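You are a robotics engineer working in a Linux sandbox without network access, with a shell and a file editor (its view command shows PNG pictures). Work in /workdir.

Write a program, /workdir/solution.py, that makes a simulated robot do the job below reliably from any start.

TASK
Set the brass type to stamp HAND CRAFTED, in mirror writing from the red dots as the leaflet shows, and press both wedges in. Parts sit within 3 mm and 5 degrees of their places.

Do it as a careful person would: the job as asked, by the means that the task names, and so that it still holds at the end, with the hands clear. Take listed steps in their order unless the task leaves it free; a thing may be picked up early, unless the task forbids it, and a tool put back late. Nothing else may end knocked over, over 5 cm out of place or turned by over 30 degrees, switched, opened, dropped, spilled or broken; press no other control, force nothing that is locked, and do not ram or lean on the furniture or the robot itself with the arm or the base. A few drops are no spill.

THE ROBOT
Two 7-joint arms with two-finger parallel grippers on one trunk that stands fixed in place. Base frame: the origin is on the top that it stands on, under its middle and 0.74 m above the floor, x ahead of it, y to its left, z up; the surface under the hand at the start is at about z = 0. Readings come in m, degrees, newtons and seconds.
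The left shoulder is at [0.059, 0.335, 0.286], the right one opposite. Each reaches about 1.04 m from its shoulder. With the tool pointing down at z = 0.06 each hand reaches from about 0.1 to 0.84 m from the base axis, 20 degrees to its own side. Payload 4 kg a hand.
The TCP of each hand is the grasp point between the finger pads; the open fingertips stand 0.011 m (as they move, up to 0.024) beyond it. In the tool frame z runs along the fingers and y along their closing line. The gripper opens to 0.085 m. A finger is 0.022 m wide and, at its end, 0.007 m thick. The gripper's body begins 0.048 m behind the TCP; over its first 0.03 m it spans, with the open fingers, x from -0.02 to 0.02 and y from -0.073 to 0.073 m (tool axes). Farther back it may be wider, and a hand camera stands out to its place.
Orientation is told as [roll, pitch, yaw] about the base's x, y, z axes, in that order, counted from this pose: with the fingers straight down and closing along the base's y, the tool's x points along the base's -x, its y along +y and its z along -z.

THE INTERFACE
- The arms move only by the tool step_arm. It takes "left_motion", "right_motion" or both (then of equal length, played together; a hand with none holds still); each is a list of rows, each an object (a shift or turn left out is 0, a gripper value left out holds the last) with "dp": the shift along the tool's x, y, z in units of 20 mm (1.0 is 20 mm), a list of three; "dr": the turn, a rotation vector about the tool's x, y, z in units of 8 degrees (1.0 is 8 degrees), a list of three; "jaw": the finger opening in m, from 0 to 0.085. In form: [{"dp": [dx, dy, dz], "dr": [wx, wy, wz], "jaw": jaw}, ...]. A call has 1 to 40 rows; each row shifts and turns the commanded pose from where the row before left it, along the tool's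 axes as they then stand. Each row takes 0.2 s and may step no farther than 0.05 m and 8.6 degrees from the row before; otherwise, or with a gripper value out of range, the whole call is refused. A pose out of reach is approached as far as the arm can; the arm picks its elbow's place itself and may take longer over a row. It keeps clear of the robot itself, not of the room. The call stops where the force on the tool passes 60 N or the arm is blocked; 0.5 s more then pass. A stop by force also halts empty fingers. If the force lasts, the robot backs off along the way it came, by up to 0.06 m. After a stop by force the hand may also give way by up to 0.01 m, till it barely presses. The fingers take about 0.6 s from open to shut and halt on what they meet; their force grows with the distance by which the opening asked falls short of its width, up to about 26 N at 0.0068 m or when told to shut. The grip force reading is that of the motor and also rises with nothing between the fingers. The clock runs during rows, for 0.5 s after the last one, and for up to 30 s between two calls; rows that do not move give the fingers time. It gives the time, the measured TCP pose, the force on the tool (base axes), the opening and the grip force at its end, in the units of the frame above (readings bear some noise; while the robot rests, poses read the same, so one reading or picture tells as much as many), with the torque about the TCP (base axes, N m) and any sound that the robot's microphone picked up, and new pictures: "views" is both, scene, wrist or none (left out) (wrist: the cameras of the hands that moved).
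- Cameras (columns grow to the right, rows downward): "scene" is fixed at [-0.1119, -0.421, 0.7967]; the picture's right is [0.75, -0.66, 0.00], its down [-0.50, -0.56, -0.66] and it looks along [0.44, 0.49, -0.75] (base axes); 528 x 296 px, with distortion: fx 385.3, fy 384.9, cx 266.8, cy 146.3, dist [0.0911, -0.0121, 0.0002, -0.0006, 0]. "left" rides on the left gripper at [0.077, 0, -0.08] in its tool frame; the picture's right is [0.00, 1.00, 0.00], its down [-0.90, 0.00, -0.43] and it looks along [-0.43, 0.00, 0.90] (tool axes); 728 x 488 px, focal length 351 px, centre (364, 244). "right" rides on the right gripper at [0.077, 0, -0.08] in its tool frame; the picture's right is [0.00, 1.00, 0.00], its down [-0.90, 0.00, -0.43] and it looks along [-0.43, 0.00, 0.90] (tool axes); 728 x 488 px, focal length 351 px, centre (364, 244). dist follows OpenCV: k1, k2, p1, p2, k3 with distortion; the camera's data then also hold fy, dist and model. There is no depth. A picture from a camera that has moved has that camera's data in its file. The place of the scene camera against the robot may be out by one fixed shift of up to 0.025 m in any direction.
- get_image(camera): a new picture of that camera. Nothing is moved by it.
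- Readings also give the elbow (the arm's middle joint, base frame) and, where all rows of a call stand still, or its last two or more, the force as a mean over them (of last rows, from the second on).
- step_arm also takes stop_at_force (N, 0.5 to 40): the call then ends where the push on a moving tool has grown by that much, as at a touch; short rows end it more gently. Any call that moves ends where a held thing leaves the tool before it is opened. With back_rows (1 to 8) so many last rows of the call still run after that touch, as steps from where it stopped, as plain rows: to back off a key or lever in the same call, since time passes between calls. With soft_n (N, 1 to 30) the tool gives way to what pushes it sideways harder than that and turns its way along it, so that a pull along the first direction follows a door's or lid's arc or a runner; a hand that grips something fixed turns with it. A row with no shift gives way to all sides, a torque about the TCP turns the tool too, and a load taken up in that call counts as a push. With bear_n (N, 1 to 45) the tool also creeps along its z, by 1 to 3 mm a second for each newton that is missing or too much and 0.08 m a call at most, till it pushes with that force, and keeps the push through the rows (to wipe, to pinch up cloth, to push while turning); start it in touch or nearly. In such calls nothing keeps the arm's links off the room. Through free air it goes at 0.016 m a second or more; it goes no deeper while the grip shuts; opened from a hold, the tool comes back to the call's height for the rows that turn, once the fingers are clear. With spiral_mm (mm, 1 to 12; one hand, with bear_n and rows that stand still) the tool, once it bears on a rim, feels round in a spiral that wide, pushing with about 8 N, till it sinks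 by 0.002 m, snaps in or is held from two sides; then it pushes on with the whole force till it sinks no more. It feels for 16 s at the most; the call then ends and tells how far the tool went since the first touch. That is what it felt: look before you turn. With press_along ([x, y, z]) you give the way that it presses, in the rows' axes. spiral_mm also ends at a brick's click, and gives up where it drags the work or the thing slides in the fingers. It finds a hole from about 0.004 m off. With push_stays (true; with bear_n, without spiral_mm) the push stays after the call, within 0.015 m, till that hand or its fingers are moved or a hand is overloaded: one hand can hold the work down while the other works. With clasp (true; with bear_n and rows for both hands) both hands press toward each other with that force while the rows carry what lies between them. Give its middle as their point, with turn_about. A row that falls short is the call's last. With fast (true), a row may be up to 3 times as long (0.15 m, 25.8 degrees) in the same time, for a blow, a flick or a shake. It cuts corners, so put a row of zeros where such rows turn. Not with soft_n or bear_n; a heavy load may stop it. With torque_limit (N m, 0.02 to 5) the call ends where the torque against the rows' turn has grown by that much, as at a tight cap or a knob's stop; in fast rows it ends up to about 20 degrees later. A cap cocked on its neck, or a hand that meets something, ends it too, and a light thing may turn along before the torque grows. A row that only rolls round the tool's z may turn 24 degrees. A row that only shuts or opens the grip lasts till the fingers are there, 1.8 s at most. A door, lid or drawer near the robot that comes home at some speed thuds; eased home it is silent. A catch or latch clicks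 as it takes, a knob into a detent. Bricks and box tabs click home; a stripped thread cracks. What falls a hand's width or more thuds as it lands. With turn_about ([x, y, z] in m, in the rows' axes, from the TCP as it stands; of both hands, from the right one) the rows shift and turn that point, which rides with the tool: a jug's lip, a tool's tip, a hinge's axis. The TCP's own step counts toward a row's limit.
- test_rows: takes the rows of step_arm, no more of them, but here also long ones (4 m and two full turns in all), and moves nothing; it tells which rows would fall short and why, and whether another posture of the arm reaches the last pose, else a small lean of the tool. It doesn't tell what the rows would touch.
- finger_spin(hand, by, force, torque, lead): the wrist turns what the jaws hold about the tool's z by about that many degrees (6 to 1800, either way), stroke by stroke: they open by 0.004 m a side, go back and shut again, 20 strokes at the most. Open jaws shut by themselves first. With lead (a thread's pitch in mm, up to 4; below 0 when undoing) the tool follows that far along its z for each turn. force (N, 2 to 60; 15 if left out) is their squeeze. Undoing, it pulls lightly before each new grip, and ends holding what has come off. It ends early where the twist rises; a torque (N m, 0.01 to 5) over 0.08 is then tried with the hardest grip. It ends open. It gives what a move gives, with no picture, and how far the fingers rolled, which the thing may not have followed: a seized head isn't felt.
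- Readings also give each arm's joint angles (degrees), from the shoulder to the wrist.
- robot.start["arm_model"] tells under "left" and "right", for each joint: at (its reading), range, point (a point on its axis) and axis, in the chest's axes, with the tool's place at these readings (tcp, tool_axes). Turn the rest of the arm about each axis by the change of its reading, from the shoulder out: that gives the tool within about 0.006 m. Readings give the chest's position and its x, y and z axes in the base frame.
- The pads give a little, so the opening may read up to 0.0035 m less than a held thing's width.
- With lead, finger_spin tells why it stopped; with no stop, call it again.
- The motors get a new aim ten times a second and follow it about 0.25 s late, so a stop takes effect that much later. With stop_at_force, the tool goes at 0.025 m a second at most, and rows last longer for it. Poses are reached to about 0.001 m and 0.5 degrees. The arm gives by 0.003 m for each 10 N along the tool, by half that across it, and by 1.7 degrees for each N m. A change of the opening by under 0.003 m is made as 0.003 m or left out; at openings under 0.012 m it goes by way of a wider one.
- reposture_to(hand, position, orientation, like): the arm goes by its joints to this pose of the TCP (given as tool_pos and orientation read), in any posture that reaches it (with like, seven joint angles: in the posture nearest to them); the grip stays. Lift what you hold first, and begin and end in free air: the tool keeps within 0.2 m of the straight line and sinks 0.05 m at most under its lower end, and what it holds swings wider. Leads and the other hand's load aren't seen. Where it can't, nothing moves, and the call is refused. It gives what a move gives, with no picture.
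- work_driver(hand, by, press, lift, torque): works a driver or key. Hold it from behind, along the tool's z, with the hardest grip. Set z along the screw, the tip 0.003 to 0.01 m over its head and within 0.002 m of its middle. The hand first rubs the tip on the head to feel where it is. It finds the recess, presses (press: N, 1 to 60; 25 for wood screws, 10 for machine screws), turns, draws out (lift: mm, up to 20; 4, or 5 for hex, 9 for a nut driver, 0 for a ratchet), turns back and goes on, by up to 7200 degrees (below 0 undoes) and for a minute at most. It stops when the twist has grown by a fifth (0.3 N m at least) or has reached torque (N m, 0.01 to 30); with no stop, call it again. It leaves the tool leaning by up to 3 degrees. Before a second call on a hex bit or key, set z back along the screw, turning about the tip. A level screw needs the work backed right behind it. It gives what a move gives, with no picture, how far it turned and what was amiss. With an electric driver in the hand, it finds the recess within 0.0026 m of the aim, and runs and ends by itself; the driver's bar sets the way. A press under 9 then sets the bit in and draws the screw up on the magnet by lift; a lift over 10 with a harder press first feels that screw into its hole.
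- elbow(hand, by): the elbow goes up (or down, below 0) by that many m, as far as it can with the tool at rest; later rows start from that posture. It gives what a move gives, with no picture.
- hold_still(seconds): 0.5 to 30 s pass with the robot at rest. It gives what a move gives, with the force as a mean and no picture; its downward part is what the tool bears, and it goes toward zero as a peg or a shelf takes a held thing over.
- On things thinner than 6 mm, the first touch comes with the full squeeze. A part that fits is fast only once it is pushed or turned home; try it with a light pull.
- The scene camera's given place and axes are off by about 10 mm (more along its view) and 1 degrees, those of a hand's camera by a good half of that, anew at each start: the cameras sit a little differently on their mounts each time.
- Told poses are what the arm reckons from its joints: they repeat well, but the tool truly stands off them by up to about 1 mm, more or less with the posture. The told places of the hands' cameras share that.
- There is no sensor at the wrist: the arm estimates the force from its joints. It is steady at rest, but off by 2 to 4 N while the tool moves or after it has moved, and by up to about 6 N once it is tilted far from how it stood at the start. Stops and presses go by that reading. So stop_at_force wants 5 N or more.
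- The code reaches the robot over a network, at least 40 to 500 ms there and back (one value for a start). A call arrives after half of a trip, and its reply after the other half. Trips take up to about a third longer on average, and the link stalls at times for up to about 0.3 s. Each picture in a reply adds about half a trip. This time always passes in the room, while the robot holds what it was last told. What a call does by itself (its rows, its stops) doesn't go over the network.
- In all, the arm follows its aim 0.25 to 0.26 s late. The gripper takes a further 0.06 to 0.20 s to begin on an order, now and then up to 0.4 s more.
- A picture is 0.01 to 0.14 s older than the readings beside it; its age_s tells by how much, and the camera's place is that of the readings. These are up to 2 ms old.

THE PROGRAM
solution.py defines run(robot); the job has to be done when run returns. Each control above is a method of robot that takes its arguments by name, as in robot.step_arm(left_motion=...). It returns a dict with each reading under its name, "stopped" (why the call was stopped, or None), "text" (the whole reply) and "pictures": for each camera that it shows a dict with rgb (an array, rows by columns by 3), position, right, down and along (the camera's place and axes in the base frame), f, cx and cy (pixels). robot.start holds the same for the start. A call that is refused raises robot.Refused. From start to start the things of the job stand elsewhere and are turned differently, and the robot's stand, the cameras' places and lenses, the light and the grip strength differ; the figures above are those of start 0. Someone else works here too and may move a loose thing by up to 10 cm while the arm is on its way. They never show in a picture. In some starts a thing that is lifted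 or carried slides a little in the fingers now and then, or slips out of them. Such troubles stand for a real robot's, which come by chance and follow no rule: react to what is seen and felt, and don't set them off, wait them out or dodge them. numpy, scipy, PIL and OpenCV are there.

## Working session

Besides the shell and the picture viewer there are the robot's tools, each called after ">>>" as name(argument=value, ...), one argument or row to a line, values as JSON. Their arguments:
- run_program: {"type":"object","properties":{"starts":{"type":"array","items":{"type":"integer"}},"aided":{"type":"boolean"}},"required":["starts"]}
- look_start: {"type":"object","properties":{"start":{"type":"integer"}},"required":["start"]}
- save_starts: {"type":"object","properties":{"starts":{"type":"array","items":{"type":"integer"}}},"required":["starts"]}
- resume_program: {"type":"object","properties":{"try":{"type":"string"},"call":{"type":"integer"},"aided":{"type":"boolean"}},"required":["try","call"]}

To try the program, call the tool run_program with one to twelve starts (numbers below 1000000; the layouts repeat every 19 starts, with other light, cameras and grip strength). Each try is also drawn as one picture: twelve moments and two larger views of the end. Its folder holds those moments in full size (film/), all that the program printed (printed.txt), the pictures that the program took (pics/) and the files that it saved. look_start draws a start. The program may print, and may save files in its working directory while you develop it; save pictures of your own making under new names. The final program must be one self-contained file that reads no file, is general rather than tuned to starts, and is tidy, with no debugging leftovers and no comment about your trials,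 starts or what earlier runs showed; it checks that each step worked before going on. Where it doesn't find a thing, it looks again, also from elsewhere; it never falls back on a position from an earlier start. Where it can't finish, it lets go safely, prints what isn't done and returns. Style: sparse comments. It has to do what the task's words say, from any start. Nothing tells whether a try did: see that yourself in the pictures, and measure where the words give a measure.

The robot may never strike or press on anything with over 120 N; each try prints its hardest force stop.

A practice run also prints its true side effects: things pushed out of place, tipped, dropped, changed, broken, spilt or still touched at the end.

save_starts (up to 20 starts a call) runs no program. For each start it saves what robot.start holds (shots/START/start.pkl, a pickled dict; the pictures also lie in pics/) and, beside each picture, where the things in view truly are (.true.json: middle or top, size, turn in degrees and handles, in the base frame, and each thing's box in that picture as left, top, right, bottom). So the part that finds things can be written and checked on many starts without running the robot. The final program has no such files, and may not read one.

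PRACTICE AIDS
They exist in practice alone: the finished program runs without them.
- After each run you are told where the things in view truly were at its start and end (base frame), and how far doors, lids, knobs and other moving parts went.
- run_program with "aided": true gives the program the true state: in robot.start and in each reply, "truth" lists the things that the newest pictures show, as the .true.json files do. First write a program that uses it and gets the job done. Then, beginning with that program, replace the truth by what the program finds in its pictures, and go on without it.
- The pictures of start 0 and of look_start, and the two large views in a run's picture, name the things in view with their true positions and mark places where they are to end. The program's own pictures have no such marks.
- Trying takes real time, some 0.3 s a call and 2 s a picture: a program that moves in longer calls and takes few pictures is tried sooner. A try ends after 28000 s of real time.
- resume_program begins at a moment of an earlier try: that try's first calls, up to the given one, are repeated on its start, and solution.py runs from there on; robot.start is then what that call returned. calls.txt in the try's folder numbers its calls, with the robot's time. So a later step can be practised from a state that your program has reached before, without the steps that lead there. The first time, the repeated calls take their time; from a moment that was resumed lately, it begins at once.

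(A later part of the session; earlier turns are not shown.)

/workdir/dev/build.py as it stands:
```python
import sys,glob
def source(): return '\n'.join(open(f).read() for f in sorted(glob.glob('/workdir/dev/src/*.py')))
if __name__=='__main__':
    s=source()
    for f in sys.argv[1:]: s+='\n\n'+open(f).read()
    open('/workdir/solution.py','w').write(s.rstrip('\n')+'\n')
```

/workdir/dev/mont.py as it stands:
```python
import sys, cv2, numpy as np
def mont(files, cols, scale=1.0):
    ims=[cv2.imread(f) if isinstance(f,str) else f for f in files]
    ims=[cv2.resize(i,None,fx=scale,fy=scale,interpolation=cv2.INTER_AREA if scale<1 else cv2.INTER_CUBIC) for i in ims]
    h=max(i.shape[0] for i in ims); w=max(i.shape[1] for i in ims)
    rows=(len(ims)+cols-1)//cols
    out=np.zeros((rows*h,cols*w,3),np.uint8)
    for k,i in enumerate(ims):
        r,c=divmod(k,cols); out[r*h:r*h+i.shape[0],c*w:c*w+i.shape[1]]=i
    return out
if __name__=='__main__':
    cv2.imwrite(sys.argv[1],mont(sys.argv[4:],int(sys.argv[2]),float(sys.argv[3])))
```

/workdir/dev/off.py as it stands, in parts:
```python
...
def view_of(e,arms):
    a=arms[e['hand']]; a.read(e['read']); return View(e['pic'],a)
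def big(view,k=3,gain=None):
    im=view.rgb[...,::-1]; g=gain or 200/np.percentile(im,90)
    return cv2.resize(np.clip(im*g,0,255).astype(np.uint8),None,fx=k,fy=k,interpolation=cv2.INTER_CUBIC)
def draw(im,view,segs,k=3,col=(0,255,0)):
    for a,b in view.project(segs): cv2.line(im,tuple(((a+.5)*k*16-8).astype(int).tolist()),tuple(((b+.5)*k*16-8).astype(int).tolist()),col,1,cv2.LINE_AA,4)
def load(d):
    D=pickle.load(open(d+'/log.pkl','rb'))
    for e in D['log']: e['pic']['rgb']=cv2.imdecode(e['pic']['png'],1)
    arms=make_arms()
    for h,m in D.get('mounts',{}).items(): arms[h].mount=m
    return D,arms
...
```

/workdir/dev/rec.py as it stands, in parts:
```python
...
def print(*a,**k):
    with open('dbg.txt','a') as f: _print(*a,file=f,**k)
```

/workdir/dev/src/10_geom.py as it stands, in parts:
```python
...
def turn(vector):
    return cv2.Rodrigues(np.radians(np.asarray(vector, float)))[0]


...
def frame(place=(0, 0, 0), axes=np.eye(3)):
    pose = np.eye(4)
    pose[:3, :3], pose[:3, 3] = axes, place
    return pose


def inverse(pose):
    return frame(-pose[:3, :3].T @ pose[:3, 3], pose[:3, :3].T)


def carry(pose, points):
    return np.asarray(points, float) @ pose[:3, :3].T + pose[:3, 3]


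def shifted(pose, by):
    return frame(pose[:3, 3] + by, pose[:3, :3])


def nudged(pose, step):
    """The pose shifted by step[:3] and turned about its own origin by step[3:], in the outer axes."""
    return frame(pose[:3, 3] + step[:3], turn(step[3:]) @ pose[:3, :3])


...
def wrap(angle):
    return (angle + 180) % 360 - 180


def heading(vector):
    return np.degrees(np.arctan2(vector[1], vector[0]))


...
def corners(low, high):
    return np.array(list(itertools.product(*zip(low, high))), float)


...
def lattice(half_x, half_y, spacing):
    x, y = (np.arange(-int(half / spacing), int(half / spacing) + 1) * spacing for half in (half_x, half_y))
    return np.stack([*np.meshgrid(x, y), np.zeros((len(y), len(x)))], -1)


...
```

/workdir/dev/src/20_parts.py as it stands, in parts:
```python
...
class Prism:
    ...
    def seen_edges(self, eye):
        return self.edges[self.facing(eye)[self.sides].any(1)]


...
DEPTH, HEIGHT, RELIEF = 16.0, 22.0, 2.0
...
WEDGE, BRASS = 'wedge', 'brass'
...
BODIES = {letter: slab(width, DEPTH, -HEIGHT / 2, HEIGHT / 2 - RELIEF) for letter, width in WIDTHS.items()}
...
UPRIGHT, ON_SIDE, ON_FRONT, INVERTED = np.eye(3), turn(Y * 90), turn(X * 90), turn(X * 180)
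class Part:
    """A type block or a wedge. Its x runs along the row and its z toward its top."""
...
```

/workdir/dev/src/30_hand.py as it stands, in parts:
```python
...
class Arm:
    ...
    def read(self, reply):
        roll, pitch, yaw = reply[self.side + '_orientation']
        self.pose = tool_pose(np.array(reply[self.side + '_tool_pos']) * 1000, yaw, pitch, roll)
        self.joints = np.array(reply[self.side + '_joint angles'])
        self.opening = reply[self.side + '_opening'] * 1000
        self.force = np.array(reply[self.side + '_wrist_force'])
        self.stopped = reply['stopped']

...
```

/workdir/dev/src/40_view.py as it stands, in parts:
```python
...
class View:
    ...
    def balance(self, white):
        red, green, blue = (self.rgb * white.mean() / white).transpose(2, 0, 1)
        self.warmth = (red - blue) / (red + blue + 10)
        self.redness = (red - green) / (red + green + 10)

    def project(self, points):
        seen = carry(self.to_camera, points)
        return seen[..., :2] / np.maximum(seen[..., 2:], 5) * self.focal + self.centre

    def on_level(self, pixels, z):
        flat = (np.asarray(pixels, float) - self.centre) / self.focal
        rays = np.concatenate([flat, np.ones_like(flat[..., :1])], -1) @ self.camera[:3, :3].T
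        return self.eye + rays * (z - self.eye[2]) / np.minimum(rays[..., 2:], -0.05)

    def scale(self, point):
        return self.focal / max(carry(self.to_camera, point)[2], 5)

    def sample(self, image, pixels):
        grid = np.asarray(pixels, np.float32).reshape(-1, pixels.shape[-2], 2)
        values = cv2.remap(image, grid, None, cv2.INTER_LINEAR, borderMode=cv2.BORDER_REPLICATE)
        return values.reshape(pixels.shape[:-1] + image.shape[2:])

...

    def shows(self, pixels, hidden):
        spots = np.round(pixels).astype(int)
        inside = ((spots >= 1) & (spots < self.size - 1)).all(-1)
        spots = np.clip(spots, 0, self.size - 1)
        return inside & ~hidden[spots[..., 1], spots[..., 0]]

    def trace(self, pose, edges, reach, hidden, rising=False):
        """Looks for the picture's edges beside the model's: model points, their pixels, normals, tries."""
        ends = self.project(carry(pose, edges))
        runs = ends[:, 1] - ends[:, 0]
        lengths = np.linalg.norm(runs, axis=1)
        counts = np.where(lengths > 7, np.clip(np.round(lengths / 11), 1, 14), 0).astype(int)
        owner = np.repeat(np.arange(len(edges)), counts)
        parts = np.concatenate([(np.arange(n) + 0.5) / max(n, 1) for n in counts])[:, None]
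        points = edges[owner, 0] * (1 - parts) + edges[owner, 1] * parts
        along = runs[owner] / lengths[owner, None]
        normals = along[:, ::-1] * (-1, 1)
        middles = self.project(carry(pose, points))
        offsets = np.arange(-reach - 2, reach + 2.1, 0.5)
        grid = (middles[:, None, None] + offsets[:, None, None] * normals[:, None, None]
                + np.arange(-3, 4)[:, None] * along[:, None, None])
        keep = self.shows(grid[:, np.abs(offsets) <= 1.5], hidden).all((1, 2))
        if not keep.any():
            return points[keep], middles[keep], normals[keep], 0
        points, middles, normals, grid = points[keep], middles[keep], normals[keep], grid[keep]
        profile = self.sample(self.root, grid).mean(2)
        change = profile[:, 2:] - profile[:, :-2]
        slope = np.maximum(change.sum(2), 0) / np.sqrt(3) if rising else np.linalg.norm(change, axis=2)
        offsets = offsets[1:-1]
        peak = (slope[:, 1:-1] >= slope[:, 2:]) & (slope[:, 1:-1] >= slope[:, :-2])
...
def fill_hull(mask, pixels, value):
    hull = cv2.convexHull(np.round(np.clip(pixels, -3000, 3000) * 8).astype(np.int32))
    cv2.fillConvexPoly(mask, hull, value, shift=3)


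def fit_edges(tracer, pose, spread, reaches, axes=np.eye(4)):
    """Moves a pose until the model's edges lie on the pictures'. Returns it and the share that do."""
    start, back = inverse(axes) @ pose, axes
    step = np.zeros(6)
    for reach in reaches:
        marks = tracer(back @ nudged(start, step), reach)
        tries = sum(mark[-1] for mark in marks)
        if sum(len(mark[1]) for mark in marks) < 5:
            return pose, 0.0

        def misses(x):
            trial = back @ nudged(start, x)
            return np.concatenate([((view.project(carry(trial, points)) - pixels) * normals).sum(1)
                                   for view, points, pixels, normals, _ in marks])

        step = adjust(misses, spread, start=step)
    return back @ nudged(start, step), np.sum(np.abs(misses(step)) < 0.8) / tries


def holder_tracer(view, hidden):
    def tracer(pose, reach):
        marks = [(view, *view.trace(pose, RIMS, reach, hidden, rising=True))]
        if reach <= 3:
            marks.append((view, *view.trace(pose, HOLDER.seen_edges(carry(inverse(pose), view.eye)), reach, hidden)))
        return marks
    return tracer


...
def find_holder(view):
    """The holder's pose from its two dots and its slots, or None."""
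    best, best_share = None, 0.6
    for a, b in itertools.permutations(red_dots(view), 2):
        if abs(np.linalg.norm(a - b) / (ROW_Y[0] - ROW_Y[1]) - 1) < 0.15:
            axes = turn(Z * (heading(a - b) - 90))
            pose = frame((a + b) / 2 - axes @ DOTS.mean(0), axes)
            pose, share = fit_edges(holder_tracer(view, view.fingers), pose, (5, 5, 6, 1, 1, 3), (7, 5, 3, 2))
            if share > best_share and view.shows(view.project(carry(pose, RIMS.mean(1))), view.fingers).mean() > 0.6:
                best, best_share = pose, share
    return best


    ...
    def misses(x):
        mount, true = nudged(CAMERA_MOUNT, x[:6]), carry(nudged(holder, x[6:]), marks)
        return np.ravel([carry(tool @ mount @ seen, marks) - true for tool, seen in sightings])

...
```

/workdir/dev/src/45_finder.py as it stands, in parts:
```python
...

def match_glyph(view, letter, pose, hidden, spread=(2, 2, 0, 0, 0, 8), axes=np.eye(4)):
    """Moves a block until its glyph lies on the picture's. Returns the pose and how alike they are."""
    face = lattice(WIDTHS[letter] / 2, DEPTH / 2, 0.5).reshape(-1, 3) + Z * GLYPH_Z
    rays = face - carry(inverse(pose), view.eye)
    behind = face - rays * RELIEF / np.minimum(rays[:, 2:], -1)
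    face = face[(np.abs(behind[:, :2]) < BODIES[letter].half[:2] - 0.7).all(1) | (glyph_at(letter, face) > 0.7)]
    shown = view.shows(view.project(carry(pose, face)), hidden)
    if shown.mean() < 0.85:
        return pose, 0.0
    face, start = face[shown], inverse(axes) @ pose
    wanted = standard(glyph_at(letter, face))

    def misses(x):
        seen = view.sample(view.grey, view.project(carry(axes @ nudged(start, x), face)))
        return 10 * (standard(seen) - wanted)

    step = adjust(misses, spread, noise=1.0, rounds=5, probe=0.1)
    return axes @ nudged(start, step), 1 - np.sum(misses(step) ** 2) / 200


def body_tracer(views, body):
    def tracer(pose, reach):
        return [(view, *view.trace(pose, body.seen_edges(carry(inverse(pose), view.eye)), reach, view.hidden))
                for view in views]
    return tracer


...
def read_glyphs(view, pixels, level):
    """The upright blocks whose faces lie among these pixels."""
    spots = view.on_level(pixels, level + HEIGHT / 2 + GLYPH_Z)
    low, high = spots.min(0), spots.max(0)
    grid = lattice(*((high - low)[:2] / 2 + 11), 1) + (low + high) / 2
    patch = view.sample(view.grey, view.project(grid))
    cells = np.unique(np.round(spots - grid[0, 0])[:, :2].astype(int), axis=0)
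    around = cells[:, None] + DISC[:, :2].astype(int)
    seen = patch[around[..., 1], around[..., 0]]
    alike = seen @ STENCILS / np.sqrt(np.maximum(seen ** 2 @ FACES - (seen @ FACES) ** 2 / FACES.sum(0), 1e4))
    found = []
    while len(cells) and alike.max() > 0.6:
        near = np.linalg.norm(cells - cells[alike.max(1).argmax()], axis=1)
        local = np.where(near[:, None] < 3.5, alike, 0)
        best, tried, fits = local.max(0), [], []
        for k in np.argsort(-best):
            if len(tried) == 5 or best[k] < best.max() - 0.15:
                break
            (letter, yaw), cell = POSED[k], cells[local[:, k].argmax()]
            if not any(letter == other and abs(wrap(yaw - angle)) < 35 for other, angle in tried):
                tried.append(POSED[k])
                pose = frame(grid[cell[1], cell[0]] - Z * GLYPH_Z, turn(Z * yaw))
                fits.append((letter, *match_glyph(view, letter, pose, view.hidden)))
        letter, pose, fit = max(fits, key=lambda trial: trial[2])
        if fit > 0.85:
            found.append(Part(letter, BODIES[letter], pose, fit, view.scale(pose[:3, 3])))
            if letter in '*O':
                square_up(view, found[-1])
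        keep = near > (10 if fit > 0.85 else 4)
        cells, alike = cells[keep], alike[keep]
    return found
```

```bash
cd /workdir; python3 - <<'E'
s=open('dev/src/45_finder.py').read()
s=s.replace('''    cells = np.unique(np.round(spots - grid[0, 0])[:, :2].astype(int), axis=0)
''','''    region = np.zeros(patch.shape, np.uint8)
    fill_hull(region, (spots - grid[0, 0])[:, :2], 1)
    cells = np.argwhere(cv2.erode(region, np.ones((3, 3), np.uint8)))[:, ::-1]
''').replace("spread=(2, 2, 0, 0, 0, 8)","spread=(2, 2, 0, 0, 0, 30)").replace("fit > 0.85","fit > 0.91").replace("rounds=5, probe=0.1","rounds=6, probe=0.25")
open('dev/src/45_finder.py','w').write(s)
E
python3 dev/t3.py
```

```text
WRONG 12 B B [   0.93 -176.94    1.7     1.52]
770 t 0.10615922890457452
0 0.4 106 std [0.51 0.4  1.66] fit [0.93 0.95 0.98] radial -0.30511167415880736 missed 2
0.4 0.7 228 std [0.48 0.5  0.65] fit [0.94 0.96 0.99] radial -0.41543890916214815 missed 5
0.7 1 177 std [0.52 0.63 0.97] fit [0.93 0.96 0.98] radial -0.4451854314625786 missed 5
1 1.4 190 std [0.59 0.79 1.53] fit [0.92 0.94 0.98] radial -0.49303581787400136 missed 3
1.4 9 69 std [0.72 1.12 2.27] fit [0.91 0.92 0.97] radial -0.5408564193211299 missed 9
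* 29 [0.31 0.09] -0.1 [0.97 0.99] | A 71 [-0.19  0.05] 0.0 [0.96 0.99] | B 17 [-0.16 -0.23] -0.2 [0.97 0.98] | C 14 [-0.04  0.13] -0.9 [0.97 0.99] | D 65 [-0.15  0.17] 0.5 [0.96 0.98] | E 40 [-0.11 -0.25] 0.2 [0.96 0.99] | F 35 [-0.11 -0.12] 0.3 [0.97 0.99] | H 22 [-0.2   0.04] 0.4 [0.96 0.98] | N 34 [-0.11  0.05] -0.6 [0.95 0.98] | O 12 [-0.61  0.29] -0.4 [0.95 0.96] | P 16 [-0.02 -0.33] 0.1 [0.97 0.98] | R 26 [ 0.16 -0.25] 0.0 [0.96 0.98] | T 20 [-0.26 -0.1 ] 0.2 [0.97 0.99] | [(0.4, 1.6, 'A', 't3'), (0.6, 1.4, 'B', 't3'), (0.4, 1.6, '*', 't3'), (0.5, 1.6, '*', 't5'), (0.6, 1.4, 'A', 't6'), (0.3, 1.6, 'C', '17'), (0.5, 2.1, '*', '17')]
[]
```

```bash
cd /workdir; python3 - <<'E'
s=open('dev/src/40_view.py').read()
s=s.replace("def trace(self, pose, edges, reach, hidden, rising=False):","def trace(self, pose, edges, reach, spacing=11, rising=False):")
s=s.replace("np.where(lengths > 7, np.clip(np.round(lengths / 11), 1, 14), 0).astype(int)","np.where(lengths > 7, np.clip(np.round(lengths / spacing), 1, 20), 0).astype(int)")
s=s.replace("+ np.arange(-3, 4)[:, None] * along[:, None, None])","+ np.linspace(-0.3, 0.3, 5)[:, None] * spacing * along[:, None, None])")
s=s.replace("keep = self.shows(grid[:, np.abs(offsets) <= 1.5], hidden).all((1, 2))","keep = self.shows(grid[:, np.abs(offsets) <= 1.5]).all((1, 2))")
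s=s.replace("def shows(self, pixels, hidden):","def shows(self, pixels):").replace("return inside & ~hidden[spots[..., 1], spots[..., 0]]","return inside & ~self.hidden[spots[..., 1], spots[..., 0]]")
s=s.replace("return back @ nudged(start, step), np.sum(np.abs(misses(step)) < 0.8) / tries","return back @ nudged(start, step), np.sum(np.exp(-misses(step) ** 2)) / tries")
s=s.replace("def holder_tracer(view, hidden):","def holder_tracer(view):").replace("reach, hidden, rising=True","reach, rising=True").replace("view.eye)), reach, hidden)))","view.eye)), reach)))").replace("holder_tracer(view, view.fingers)","holder_tracer(view)").replace("RIMS.mean(1))), view.fingers)","RIMS.mean(1))))")
open('dev/src/40_view.py','w').write(s)
s=open('dev/src/45_finder.py').read()
s=s.replace("def match_glyph(view, letter, pose, hidden, spread","def match_glyph(view, letter, pose, spread").replace("carry(pose, face)), hidden)","carry(pose, face)))").replace("match_glyph(view, letter, pose, view.hidden)","match_glyph(view, letter, pose)").replace("view.eye)), reach, view.hidden))","view.eye)), reach, 4))")
s+='''

COMPASS = np.stack([np.cos(np.arange(32) * np.pi / 16), np.sin(np.arange(32) * np.pi / 16)], 1)
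SHAPES = {WEDGE: [(BODIES[WEDGE], rest) for rest in (ON_SIDE, ON_FRONT, UPRIGHT, INVERTED)],
          BRASS: [(BODIES[letter], rest) for letter in 'EC*' for rest in (ON_SIDE, ON_FRONT, INVERTED)]}


def resting(body, axes, place, level):
    return frame(np.r_[place[:2], level + np.abs(axes[2]) @ body.half], axes)


def match_outline(view, pixels, level, kind):
    """The pose in which a wedge or a fallen block best fills these pixels."""
    reach = pixels @ COMPASS.T
    whole = view.shows(pixels[reach.argmax(0)] + 2.5 * COMPASS)
    if whole.mean() < 0.75:
        return None
    ways, reach, middle = COMPASS[whole], reach.max(0)[whole], pixels.mean(0)
    solver, trials = np.linalg.pinv(ways), []
    for (body, rest), yaw in itertools.product(SHAPES[kind], range(0, 360, 10)):
        pose = resting(body, turn(Z * yaw) @ rest, view.on_level(middle, level + 8), level)
        miss = reach - (view.project(carry(pose, body.points)) @ ways.T).max(0)
        shift = solver @ miss
        miss = (miss - ways @ shift) / view.scale(pose[:3, 3])
        place = view.on_level(view.project(pose[:3, 3]) + shift, pose[2, 3])
        trials.append((miss.std() + 0.4 * abs(miss.mean() - 0.2), body, frame(place, pose[:3, :3])))
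    miss, body, pose = min(trials, key=lambda trial: trial[0])
    return Part(kind, body, pose, 0, view.scale(pose[:3, 3])) if miss < 1.3 else None


def pale_end(view, body, pose):
    """Evidence that the type face is where this pose has it: it is paler than the brass of the sides."""
    eye, votes = carry(inverse(pose), view.eye), []
    for axis, sign in itertools.product(range(3), (-1, 1)):
        normal = np.eye(3)[axis] * sign
        if normal @ eye > 0.3 * np.linalg.norm(eye) and abs(pose[2, :3] @ normal) < 0.5:
            spots = np.roll(lattice(3, 3, 1.5).reshape(-1, 3), axis + 1, 1) + normal * body.half - Z * RELIEF / 2
            pixels = view.project(carry(pose, spots))
            if view.shows(pixels).all():
                paleness = np.clip((0.4 - view.sample(view.warmth, pixels).mean()) / 0.1, -1, 1)
                votes.append(paleness if normal[2] > 0 else -max(paleness, 0))
    return sum(votes)


def study(views, part, level):
    """How a wedge or a fallen block lies, from its edges in several pictures. Returns it with its lead."""
    flat = part.pose[:3, np.abs(part.pose[2, :3]).argmin()]
    trials = []
    for (body, rest), quarter in itertools.product(SHAPES[part.kind], range(4)):
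        pose = resting(body, turn(Z * (heading(flat) + 90 * quarter)) @ rest, part.place, level)
        pose, fit = fit_edges(body_tracer(views, body), pose, (2, 2, 0, 0, 0, 12), (5, 3, 2))
        if part.kind == BRASS:
            fit += 0.2 * np.mean([pale_end(view, body, pose) for view in views])
        trials.append(Part(part.kind, body, pose, fit, part.detail))
    best = max(trials, key=lambda trial: trial.fit)
    return best, best.fit - max(trial.fit for trial in trials if trial.pose[:3, 2] @ best.pose[:3, 2] < 0.7)
'''
open('dev/src/45_finder.py','w').write(s)
E
cat > dev/t4.py <<'E'
exec(open('/workdir/dev/off.py').read())
out=[]
for d in [f'runs/007_start{n}' for n in (0,3,5,6,9,12,17)]+['runs/006_start8']:
    D,arms=load(d); H=D['holder']; board=shifted(H,-Z*20); white={}
    for e in D['log']:
        v=view_of(e,arms)
        if e['hand'] not in white:
            px=v.project(carry(board,lattice(300,120,10).reshape(-1,3))); white[e['hand']]=np.median(v.sample(v.rgb,px[v.shows(px)]),0)
        v.balance(white[e['hand']])
        m=cv2.morphologyEx(((v.warmth>0.13)&~v.fingers).astype(np.uint8),cv2.MORPH_OPEN,np.ones((3,3),np.uint8))
        n,lab=cv2.connectedComponents(m)
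        for t in e['truth']:
            if not('block' in t['name'] or 'wedge' in t['name']) or not t['tilt']: continue
            c=np.array(t['centre'])*1000; ray=v.eye-c; ob=np.hypot(*ray[:2])/ray[2]
            if ob>1.2 or v.scale(c)<1.7 or not v.shows(v.project(c+corners((-12,-12,-6),(12,12,6)))).all(): continue
            p=v.project(c).astype(int); pix=np.argwhere(lab==lab[p[1],p[0]])[:,::-1]; lv=t['foot_top_z'][0]*1000
            kind=WEDGE if 'wedge' in t['name'] else BRASS
            t0=time.time(); a=match_outline(v,pix,lv,kind)
            if a is None: print(d[-2:],t['name'],'none',len(pix)/v.scale(c)**2); continue
            b,lead=study([v],a,lv); side=abs(ray@b.pose[:3,2])/np.hypot(*ray[:2])
            print(d[-2:],t['name'][:9],'ob %.2f endon %.2f'%(ob,side),'red %.2f'%np.median(v.redness[pix[:,1],pix[:,0]]/v.warmth[pix[:,1],pix[:,0]]),'|',(b.place-c).round(1),'dir %.0f up %.0f'%(wrap(heading(b.pose[:,2])-t['yaw']),b.pose[2,2]),'w %.0f fit %.2f lead %.2f'%(b.half[0]*2,b.fit,lead))
            im=big(v,4); draw(im,v,carry(b.pose,b.body.seen_edges(carry(inverse(b.pose),v.eye))),4); draw(im,v,carry(b.pose,np.array([[[0,0,9],[0,0,16]]])),4,(255,0,0)); out.append(cv2.resize(cv2.getRectSubPix(im,(260,260),tuple(v.project(c)*4)),(190,190),interpolation=cv2.INTER_AREA))
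print(len(out),time.time()-t0); cv2.imwrite('dev/m.png',mont(out[:48],8))
E
python3 dev/t4.py
```

```text
t0 locking w ob 0.59 endon 0.41 red 0.60 | [-0.9 -0.   0. ] dir 179 up 0 w 12 fit 0.70 lead 0.09
t0 locking w ob 0.77 endon 0.96 red 0.56 | [ 0.  -0.9  0. ] dir 179 up 0 w 12 fit 0.84 lead 0.22
t0 locking w ob 0.48 endon 0.82 red 0.62 | [-0.5 -0.7  0. ] dir -180 up 0 w 12 fit 0.75 lead 0.14
t0 locking w ob 0.60 endon 0.64 red 0.68 | [-0.7  0.5  0. ] dir -176 up 0 w 12 fit 0.64 lead 0.17
t3 letter t  ob 0.63 endon 0.96 red 0.19 | [ 4.8 -0.6  3.6] dir 161 up 0 w 19 fit 0.73 lead 0.09
t3 locking w ob 0.23 endon 0.95 red 0.66 | [-0.7  0.6  0. ] dir -179 up 0 w 12 fit 0.65 lead 0.12
t3 locking w ob 0.86 endon 0.99 red 0.63 | [-1.5  0.6  0. ] dir 180 up 0 w 12 fit 0.73 lead 0.21
t3 locking w ob 0.62 endon 0.98 red 0.64 | [-1.2  0.6  0. ] dir -180 up 0 w 12 fit 0.64 lead 0.20
t3 locking w ob 0.30 endon 0.98 red 0.66 | [-0.9  0.4  0. ] dir -179 up 0 w 12 fit 0.74 lead 0.17
t3 letter t  ob 0.21 endon 0.16 red 0.10 | [-0.7  0.6  0.2] dir -18 up 0 w 12 fit 0.94 lead 0.00
t3 locking w ob 0.26 endon 1.00 red 0.65 | [-0.6  0.4  0. ] dir -180 up 0 w 12 fit 0.69 lead 0.18
t3 locking w ob 0.44 endon 0.97 red 0.60 | [0.3 0.7 0. ] dir 179 up 0 w 12 fit 0.71 lead 0.13
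t3 locking w ob 0.43 endon 0.09 red 0.67 | [-0.3  0.5  0. ] dir 179 up 0 w 12 fit 0.80 lead 0.14
t3 locking w ob 0.82 endon 0.89 red 0.62 | [-1.2 -1.4  0. ] dir -179 up 0 w 12 fit 0.73 lead 0.23
t3 letter t  ob 0.68 endon 0.91 red 0.23 | [-1.5 -1.4  0.2] dir -17 up 0 w 12 fit 0.89 lead 0.20
t3 locking w ob 0.69 endon 0.36 red 0.62 | [-0.2 -1.6  0. ] dir -179 up 0 w 12 fit 0.71 lead 0.24
t3 locking w ob 0.41 endon 1.00 red 0.66 | [ 1.9 -0.8  0. ] dir 1 up 0 w 12 fit 0.58 lead 0.02
t3 locking w ob 0.90 endon 1.00 red 0.62 | [ 5.7 -0.5  0. ] dir 1 up 0 w 12 fit 0.59 lead 0.09
t3 locking w ob 0.45 endon 0.34 red 0.61 | [ 0.1 -1.   0. ] dir -179 up 0 w 12 fit 0.72 lead 0.13
t3 letter t  ob 0.82 endon 0.99 red 0.23 | [-1.3 -1.   0.2] dir -19 up 0 w 12 fit 0.84 lead 0.20
t3 locking w ob 0.43 endon 0.88 red 0.62 | [-0.5 -1.1  0. ] dir -179 up 0 w 12 fit 0.71 lead 0.18
t5 letter d  ob 0.67 endon 0.72 red 0.23 | [-1.3  0.6 -0.8] dir 91 up 0 w 12 fit 0.87 lead 0.18
t5 locking w ob 0.57 endon 0.12 red 0.61 | [ 0.2 -0.1  0. ] dir 179 up 0 w 12 fit 0.73 lead 0.12
t5 locking w ob 0.64 endon 0.51 red 0.60 | [ 0.4 -0.2  0. ] dir 180 up 0 w 12 fit 0.72 lead 0.26
t5 letter d  ob 0.49 endon 1.00 red 0.25 | [-1.2  0.3 -0.8] dir 91 up 0 w 12 fit 0.85 lead 0.25
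t5 locking w ob 0.55 endon 0.82 red 0.60 | [-0.5 -0.1  0. ] dir -180 up 0 w 12 fit 0.76 lead 0.17
t5 locking w ob 0.29 endon 0.31 red 0.67 | [-0.5 -0.1  0. ] dir -180 up 0 w 12 fit 0.69 lead 0.08
t5 letter d  ob 0.45 endon 0.56 red 0.25 | [-0.6  0.5 -0.1] dir 91 up 0 w 14 fit 0.70 lead 0.00
t5 letter d  ob 0.45 endon 0.73 red 0.23 | [ 1.2  0.9 -0.1] dir -89 up 0 w 14 fit 0.85 lead 0.20
t5 locking w ob 0.45 endon 0.87 red 0.61 | [0.2 0.7 0. ] dir -180 up 0 w 12 fit 0.70 lead 0.06
t5 locking w ob 0.45 endon 0.35 red 0.63 | [-0.4 -0.1  0. ] dir -180 up 0 w 12 fit 0.71 lead 0.23
t5 locking w ob 0.55 endon 0.17 red 0.62 | [-0.7 -0.9  0. ] dir 179 up 0 w 12 fit 0.74 lead 0.12
t5 letter d  ob 0.70 endon 1.00 red 0.25 | [ 2.6  0.6 -0.8] dir -90 up 0 w 12 fit 0.66 lead 0.13
t5 locking w ob 0.77 endon 0.43 red 0.59 | [-0.3 -1.   0. ] dir 180 up 0 w 12 fit 0.72 lead 0.21
t5 locking w ob 0.56 endon 0.88 red 0.59 | [-0.8  0.7  0. ] dir 180 up 0 w 12 fit 0.64 lead 0.19
t5 letter d  ob 0.17 endon 0.98 red 0.25 | [-3.1 -1.1 -0.1] dir 91 up 0 w 14 fit 0.75 lead 0.00
t5 locking w ob 0.46 endon 0.26 red 0.60 | [-1.3 -0.6  0. ] dir 180 up 0 w 12 fit 0.76 lead 0.18
t5 locking w ob 0.46 endon 0.91 red 0.62 | [-2.3 -0.7  0. ] dir -0 up 0 w 12 fit 0.63 lead 0.03
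t6 letter r type block none 1103.3993957957425
t6 locking wedge none 1046.339730965703
t6 locking w ob 0.68 endon 0.93 red 0.60 | [0.5 0.3 0. ] dir 179 up 0 w 12 fit 0.70 lead 0.16
t6 letter r  ob 0.17 endon 0.99 red 0.26 | [-0.5  0.4  0. ] dir -90 up 0 w 14 fit 0.82 lead 0.01
t6 locking w ob 0.44 endon 0.58 red 0.62 | [ 0.4 -0.5  0. ] dir 179 up 0 w 12 fit 0.71 lead 0.16
t6 letter r type block none 930.4005168416354
t6 locking wedge none 1015.7788460011793
t6 locking w ob 0.03 endon 0.34 red 0.65 | [-0.4  0.3  0. ] dir 179 up 0 w 12 fit 0.70 lead 0.00
t6 letter r  ob 0.40 endon 0.89 red 0.25 | [-1.  -2.6  0. ] dir 180 up 0 w 19 fit 0.62 lead 0.05
t6 locking w ob 0.48 endon 0.69 red 0.60 | [-0.3 -0.6  0. ] dir -180 up 0 w 12 fit 0.73 lead 0.10
t6 letter r type block none 766.905262284008
t6 locking wedge none 896.5792455224547
t6 letter f  ob 0.39 endon 0.95 red 0.25 | [ 0.6 -0.5  2. ] dir 97 up 0 w 19 fit 0.61 lead 0.01
t6 letter f  ob 0.40 endon 0.86 red 0.25 | [ 2.  -0.7  0.2] dir 4 up 0 w 12 fit 0.95 lead 0.42
t6 locking w ob 0.39 endon 0.56 red 0.61 | [-0.  -0.1  0. ] dir 180 up 0 w 12 fit 0.75 lead 0.17
t6 locking w ob 0.40 endon 0.73 red 0.62 | [-1.   0.3  0. ] dir 0 up 0 w 12 fit 0.67 lead 0.03
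t6 letter r  ob 0.37 endon 0.80 red 0.26 | [-1.2  0.2  0. ] dir -89 up 0 w 14 fit 0.70 lead 0.01
t6 locking w ob 0.39 endon 0.41 red 0.58 | [-0.4 -0.3  0. ] dir -180 up 0 w 12 fit 0.64 lead 0.01
t6 letter r  ob 0.23 endon 0.89 red 0.24 | [-0.8 -0.5  0. ] dir 89 up 0 w 12 fit 0.48 lead 0.03
t6 letter f  ob 1.14 endon 0.08 red 0.24 | [2.2 0.7 0.9] dir 5 up 0 w 14 fit 0.81 lead 0.00
t6 locking w ob 0.40 endon 0.96 red 0.63 | [-0.8 -0.3  0. ] dir -179 up 0 w 12 fit 0.59 lead 0.04
12 locking w ob 0.55 endon 0.93 red 0.64 | [1.8 0.4 0. ] dir -0 up 0 w 12 fit 0.55 lead 0.11
12 locking w ob 0.18 endon 0.95 red 0.67 | [0.8 0.1 0. ] dir 0 up 0 w 12 fit 0.67 lead 0.03
12 locking w ob 0.70 endon 0.91 red 0.62 | [-0.5 -0.2  0. ] dir -179 up 0 w 12 fit 0.70 lead 0.17
12 letter h type block none 714.3292595887137
12 letter h  ob 0.47 endon 0.84 red 0.25 | [2.1 0.3 0.9] dir 3 up 0 w 14 fit 0.83 lead 0.28
12 locking w ob 0.55 endon 0.66 red 0.68 | [-0.4  0.4  0. ] dir 180 up 0 w 12 fit 0.63 lead 0.19
12 letter h type block none 775.3051719322561
12 locking w ob 0.28 endon 0.99 red 0.67 | [0.3 0.2 0. ] dir -179 up 0 w 12 fit 0.68 lead 0.07
12 locking w ob 0.47 endon 0.28 red 0.61 | [-0.2 -0.1  0. ] dir -179 up 0 w 12 fit 0.73 lead 0.11
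12 letter h  ob 0.97 endon 0.37 red 0.25 | [ 1.8 -1.   0.2] dir 1 up 0 w 12 fit 0.68 lead 0.00
12 locking w ob 0.47 endon 0.89 red 0.61 | [-0.1 -0.1  0. ] dir -180 up 0 w 12 fit 0.73 lead 0.09
17 locking w ob 0.37 endon 0.96 red 0.65 | [0.7 0.1 0. ] dir 179 up 0 w 12 fit 0.57 lead 0.01
17 locking w ob 0.46 endon 0.48 red 0.62 | [-0.2 -0.2  0. ] dir 180 up 0 w 12 fit 0.66 lead 0.03
17 locking w ob 0.84 endon 0.30 red 0.59 | [-0.2 -0.2  0. ] dir 179 up 0 w 12 fit 0.69 lead 0.16
17 locking w ob 0.46 endon 0.78 red 0.61 | [-0.5 -0.   0. ] dir 180 up 0 w 12 fit 0.72 lead 0.21
17 locking w ob 1.03 endon 0.30 red 0.60 | [-0.4 -0.4  0. ] dir 179 up 0 w 12 fit 0.73 lead 0.16
17 locking w ob 0.61 endon 1.00 red 0.61 | [-2.8  0.   0. ] dir 179 up 0 w 12 fit 0.52 lead 0.10
17 locking w ob 0.46 endon 0.84 red 0.59 | [ 0.3 -0.7  0. ] dir 180 up 0 w 12 fit 0.76 lead 0.16
17 locking w ob 0.46 endon 0.37 red 0.59 | [-0.2 -0.2  0. ] dir 179 up 0 w 12 fit 0.71 lead 0.10
t8 letter c  ob 0.54 endon 0.96 red 0.24 | [ 3.   0.8 -0.1] dir 0 up 0 w 14 fit 0.71 lead 0.18
t8 letter a  ob 0.43 endon 0.22 red 0.24 | [-0.2 -0.4 -0.1] dir 90 up 0 w 14 fit 0.84 lead 0.01
t8 locking w ob 1.07 endon 0.10 red 0.62 | [-0.3 -1.1  0. ] dir 177 up 0 w 12 fit 0.67 lead 0.19
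t8 letter c  ob 1.01 endon 0.09 red 0.17 | [ 0.2 -0.7 -0.1] dir 180 up 0 w 14 fit 0.75 lead 0.00
t8 letter a  ob 0.43 endon 0.93 red 0.20 | [ 4.1 -1.3  2.7] dir -91 up 0 w 19 fit 0.76 lead 0.05
t8 locking w ob 0.77 endon 0.43 red 0.67 | [ 0.  -0.4  0. ] dir 180 up 0 w 12 fit 0.56 lead 0.18
t8 letter a  ob 0.73 endon 1.00 red 0.24 | [ 5.4 -0.3 -0.8] dir -89 up 0 w 12 fit 0.68 lead 0.25
t8 letter a  ob 0.59 endon 1.00 red 0.23 | [ 2.   0.1 -0.1] dir -90 up 0 w 14 fit 0.68 lead 0.03
t8 locking w ob 0.15 endon 0.91 red 0.69 | [-0.3  0.5  0. ] dir -180 up 0 w 12 fit 0.67 lead 0.08
t8 letter a  ob 0.29 endon 0.91 red 0.27 | [ 1.9  0.6 -0.1] dir -89 up 0 w 14 fit 0.69 lead 0.00
t8 locking w ob 0.49 endon 0.43 red 0.62 | [-0.1  0.6  0. ] dir -179 up 0 w 12 fit 0.58 lead 0.10
t8 locking w ob 0.48 endon 0.81 red 0.62 | [ 0.4 -0.   0. ] dir -179 up 0 w 12 fit 0.54 lead 0.07
82 0.10270547866821289
```

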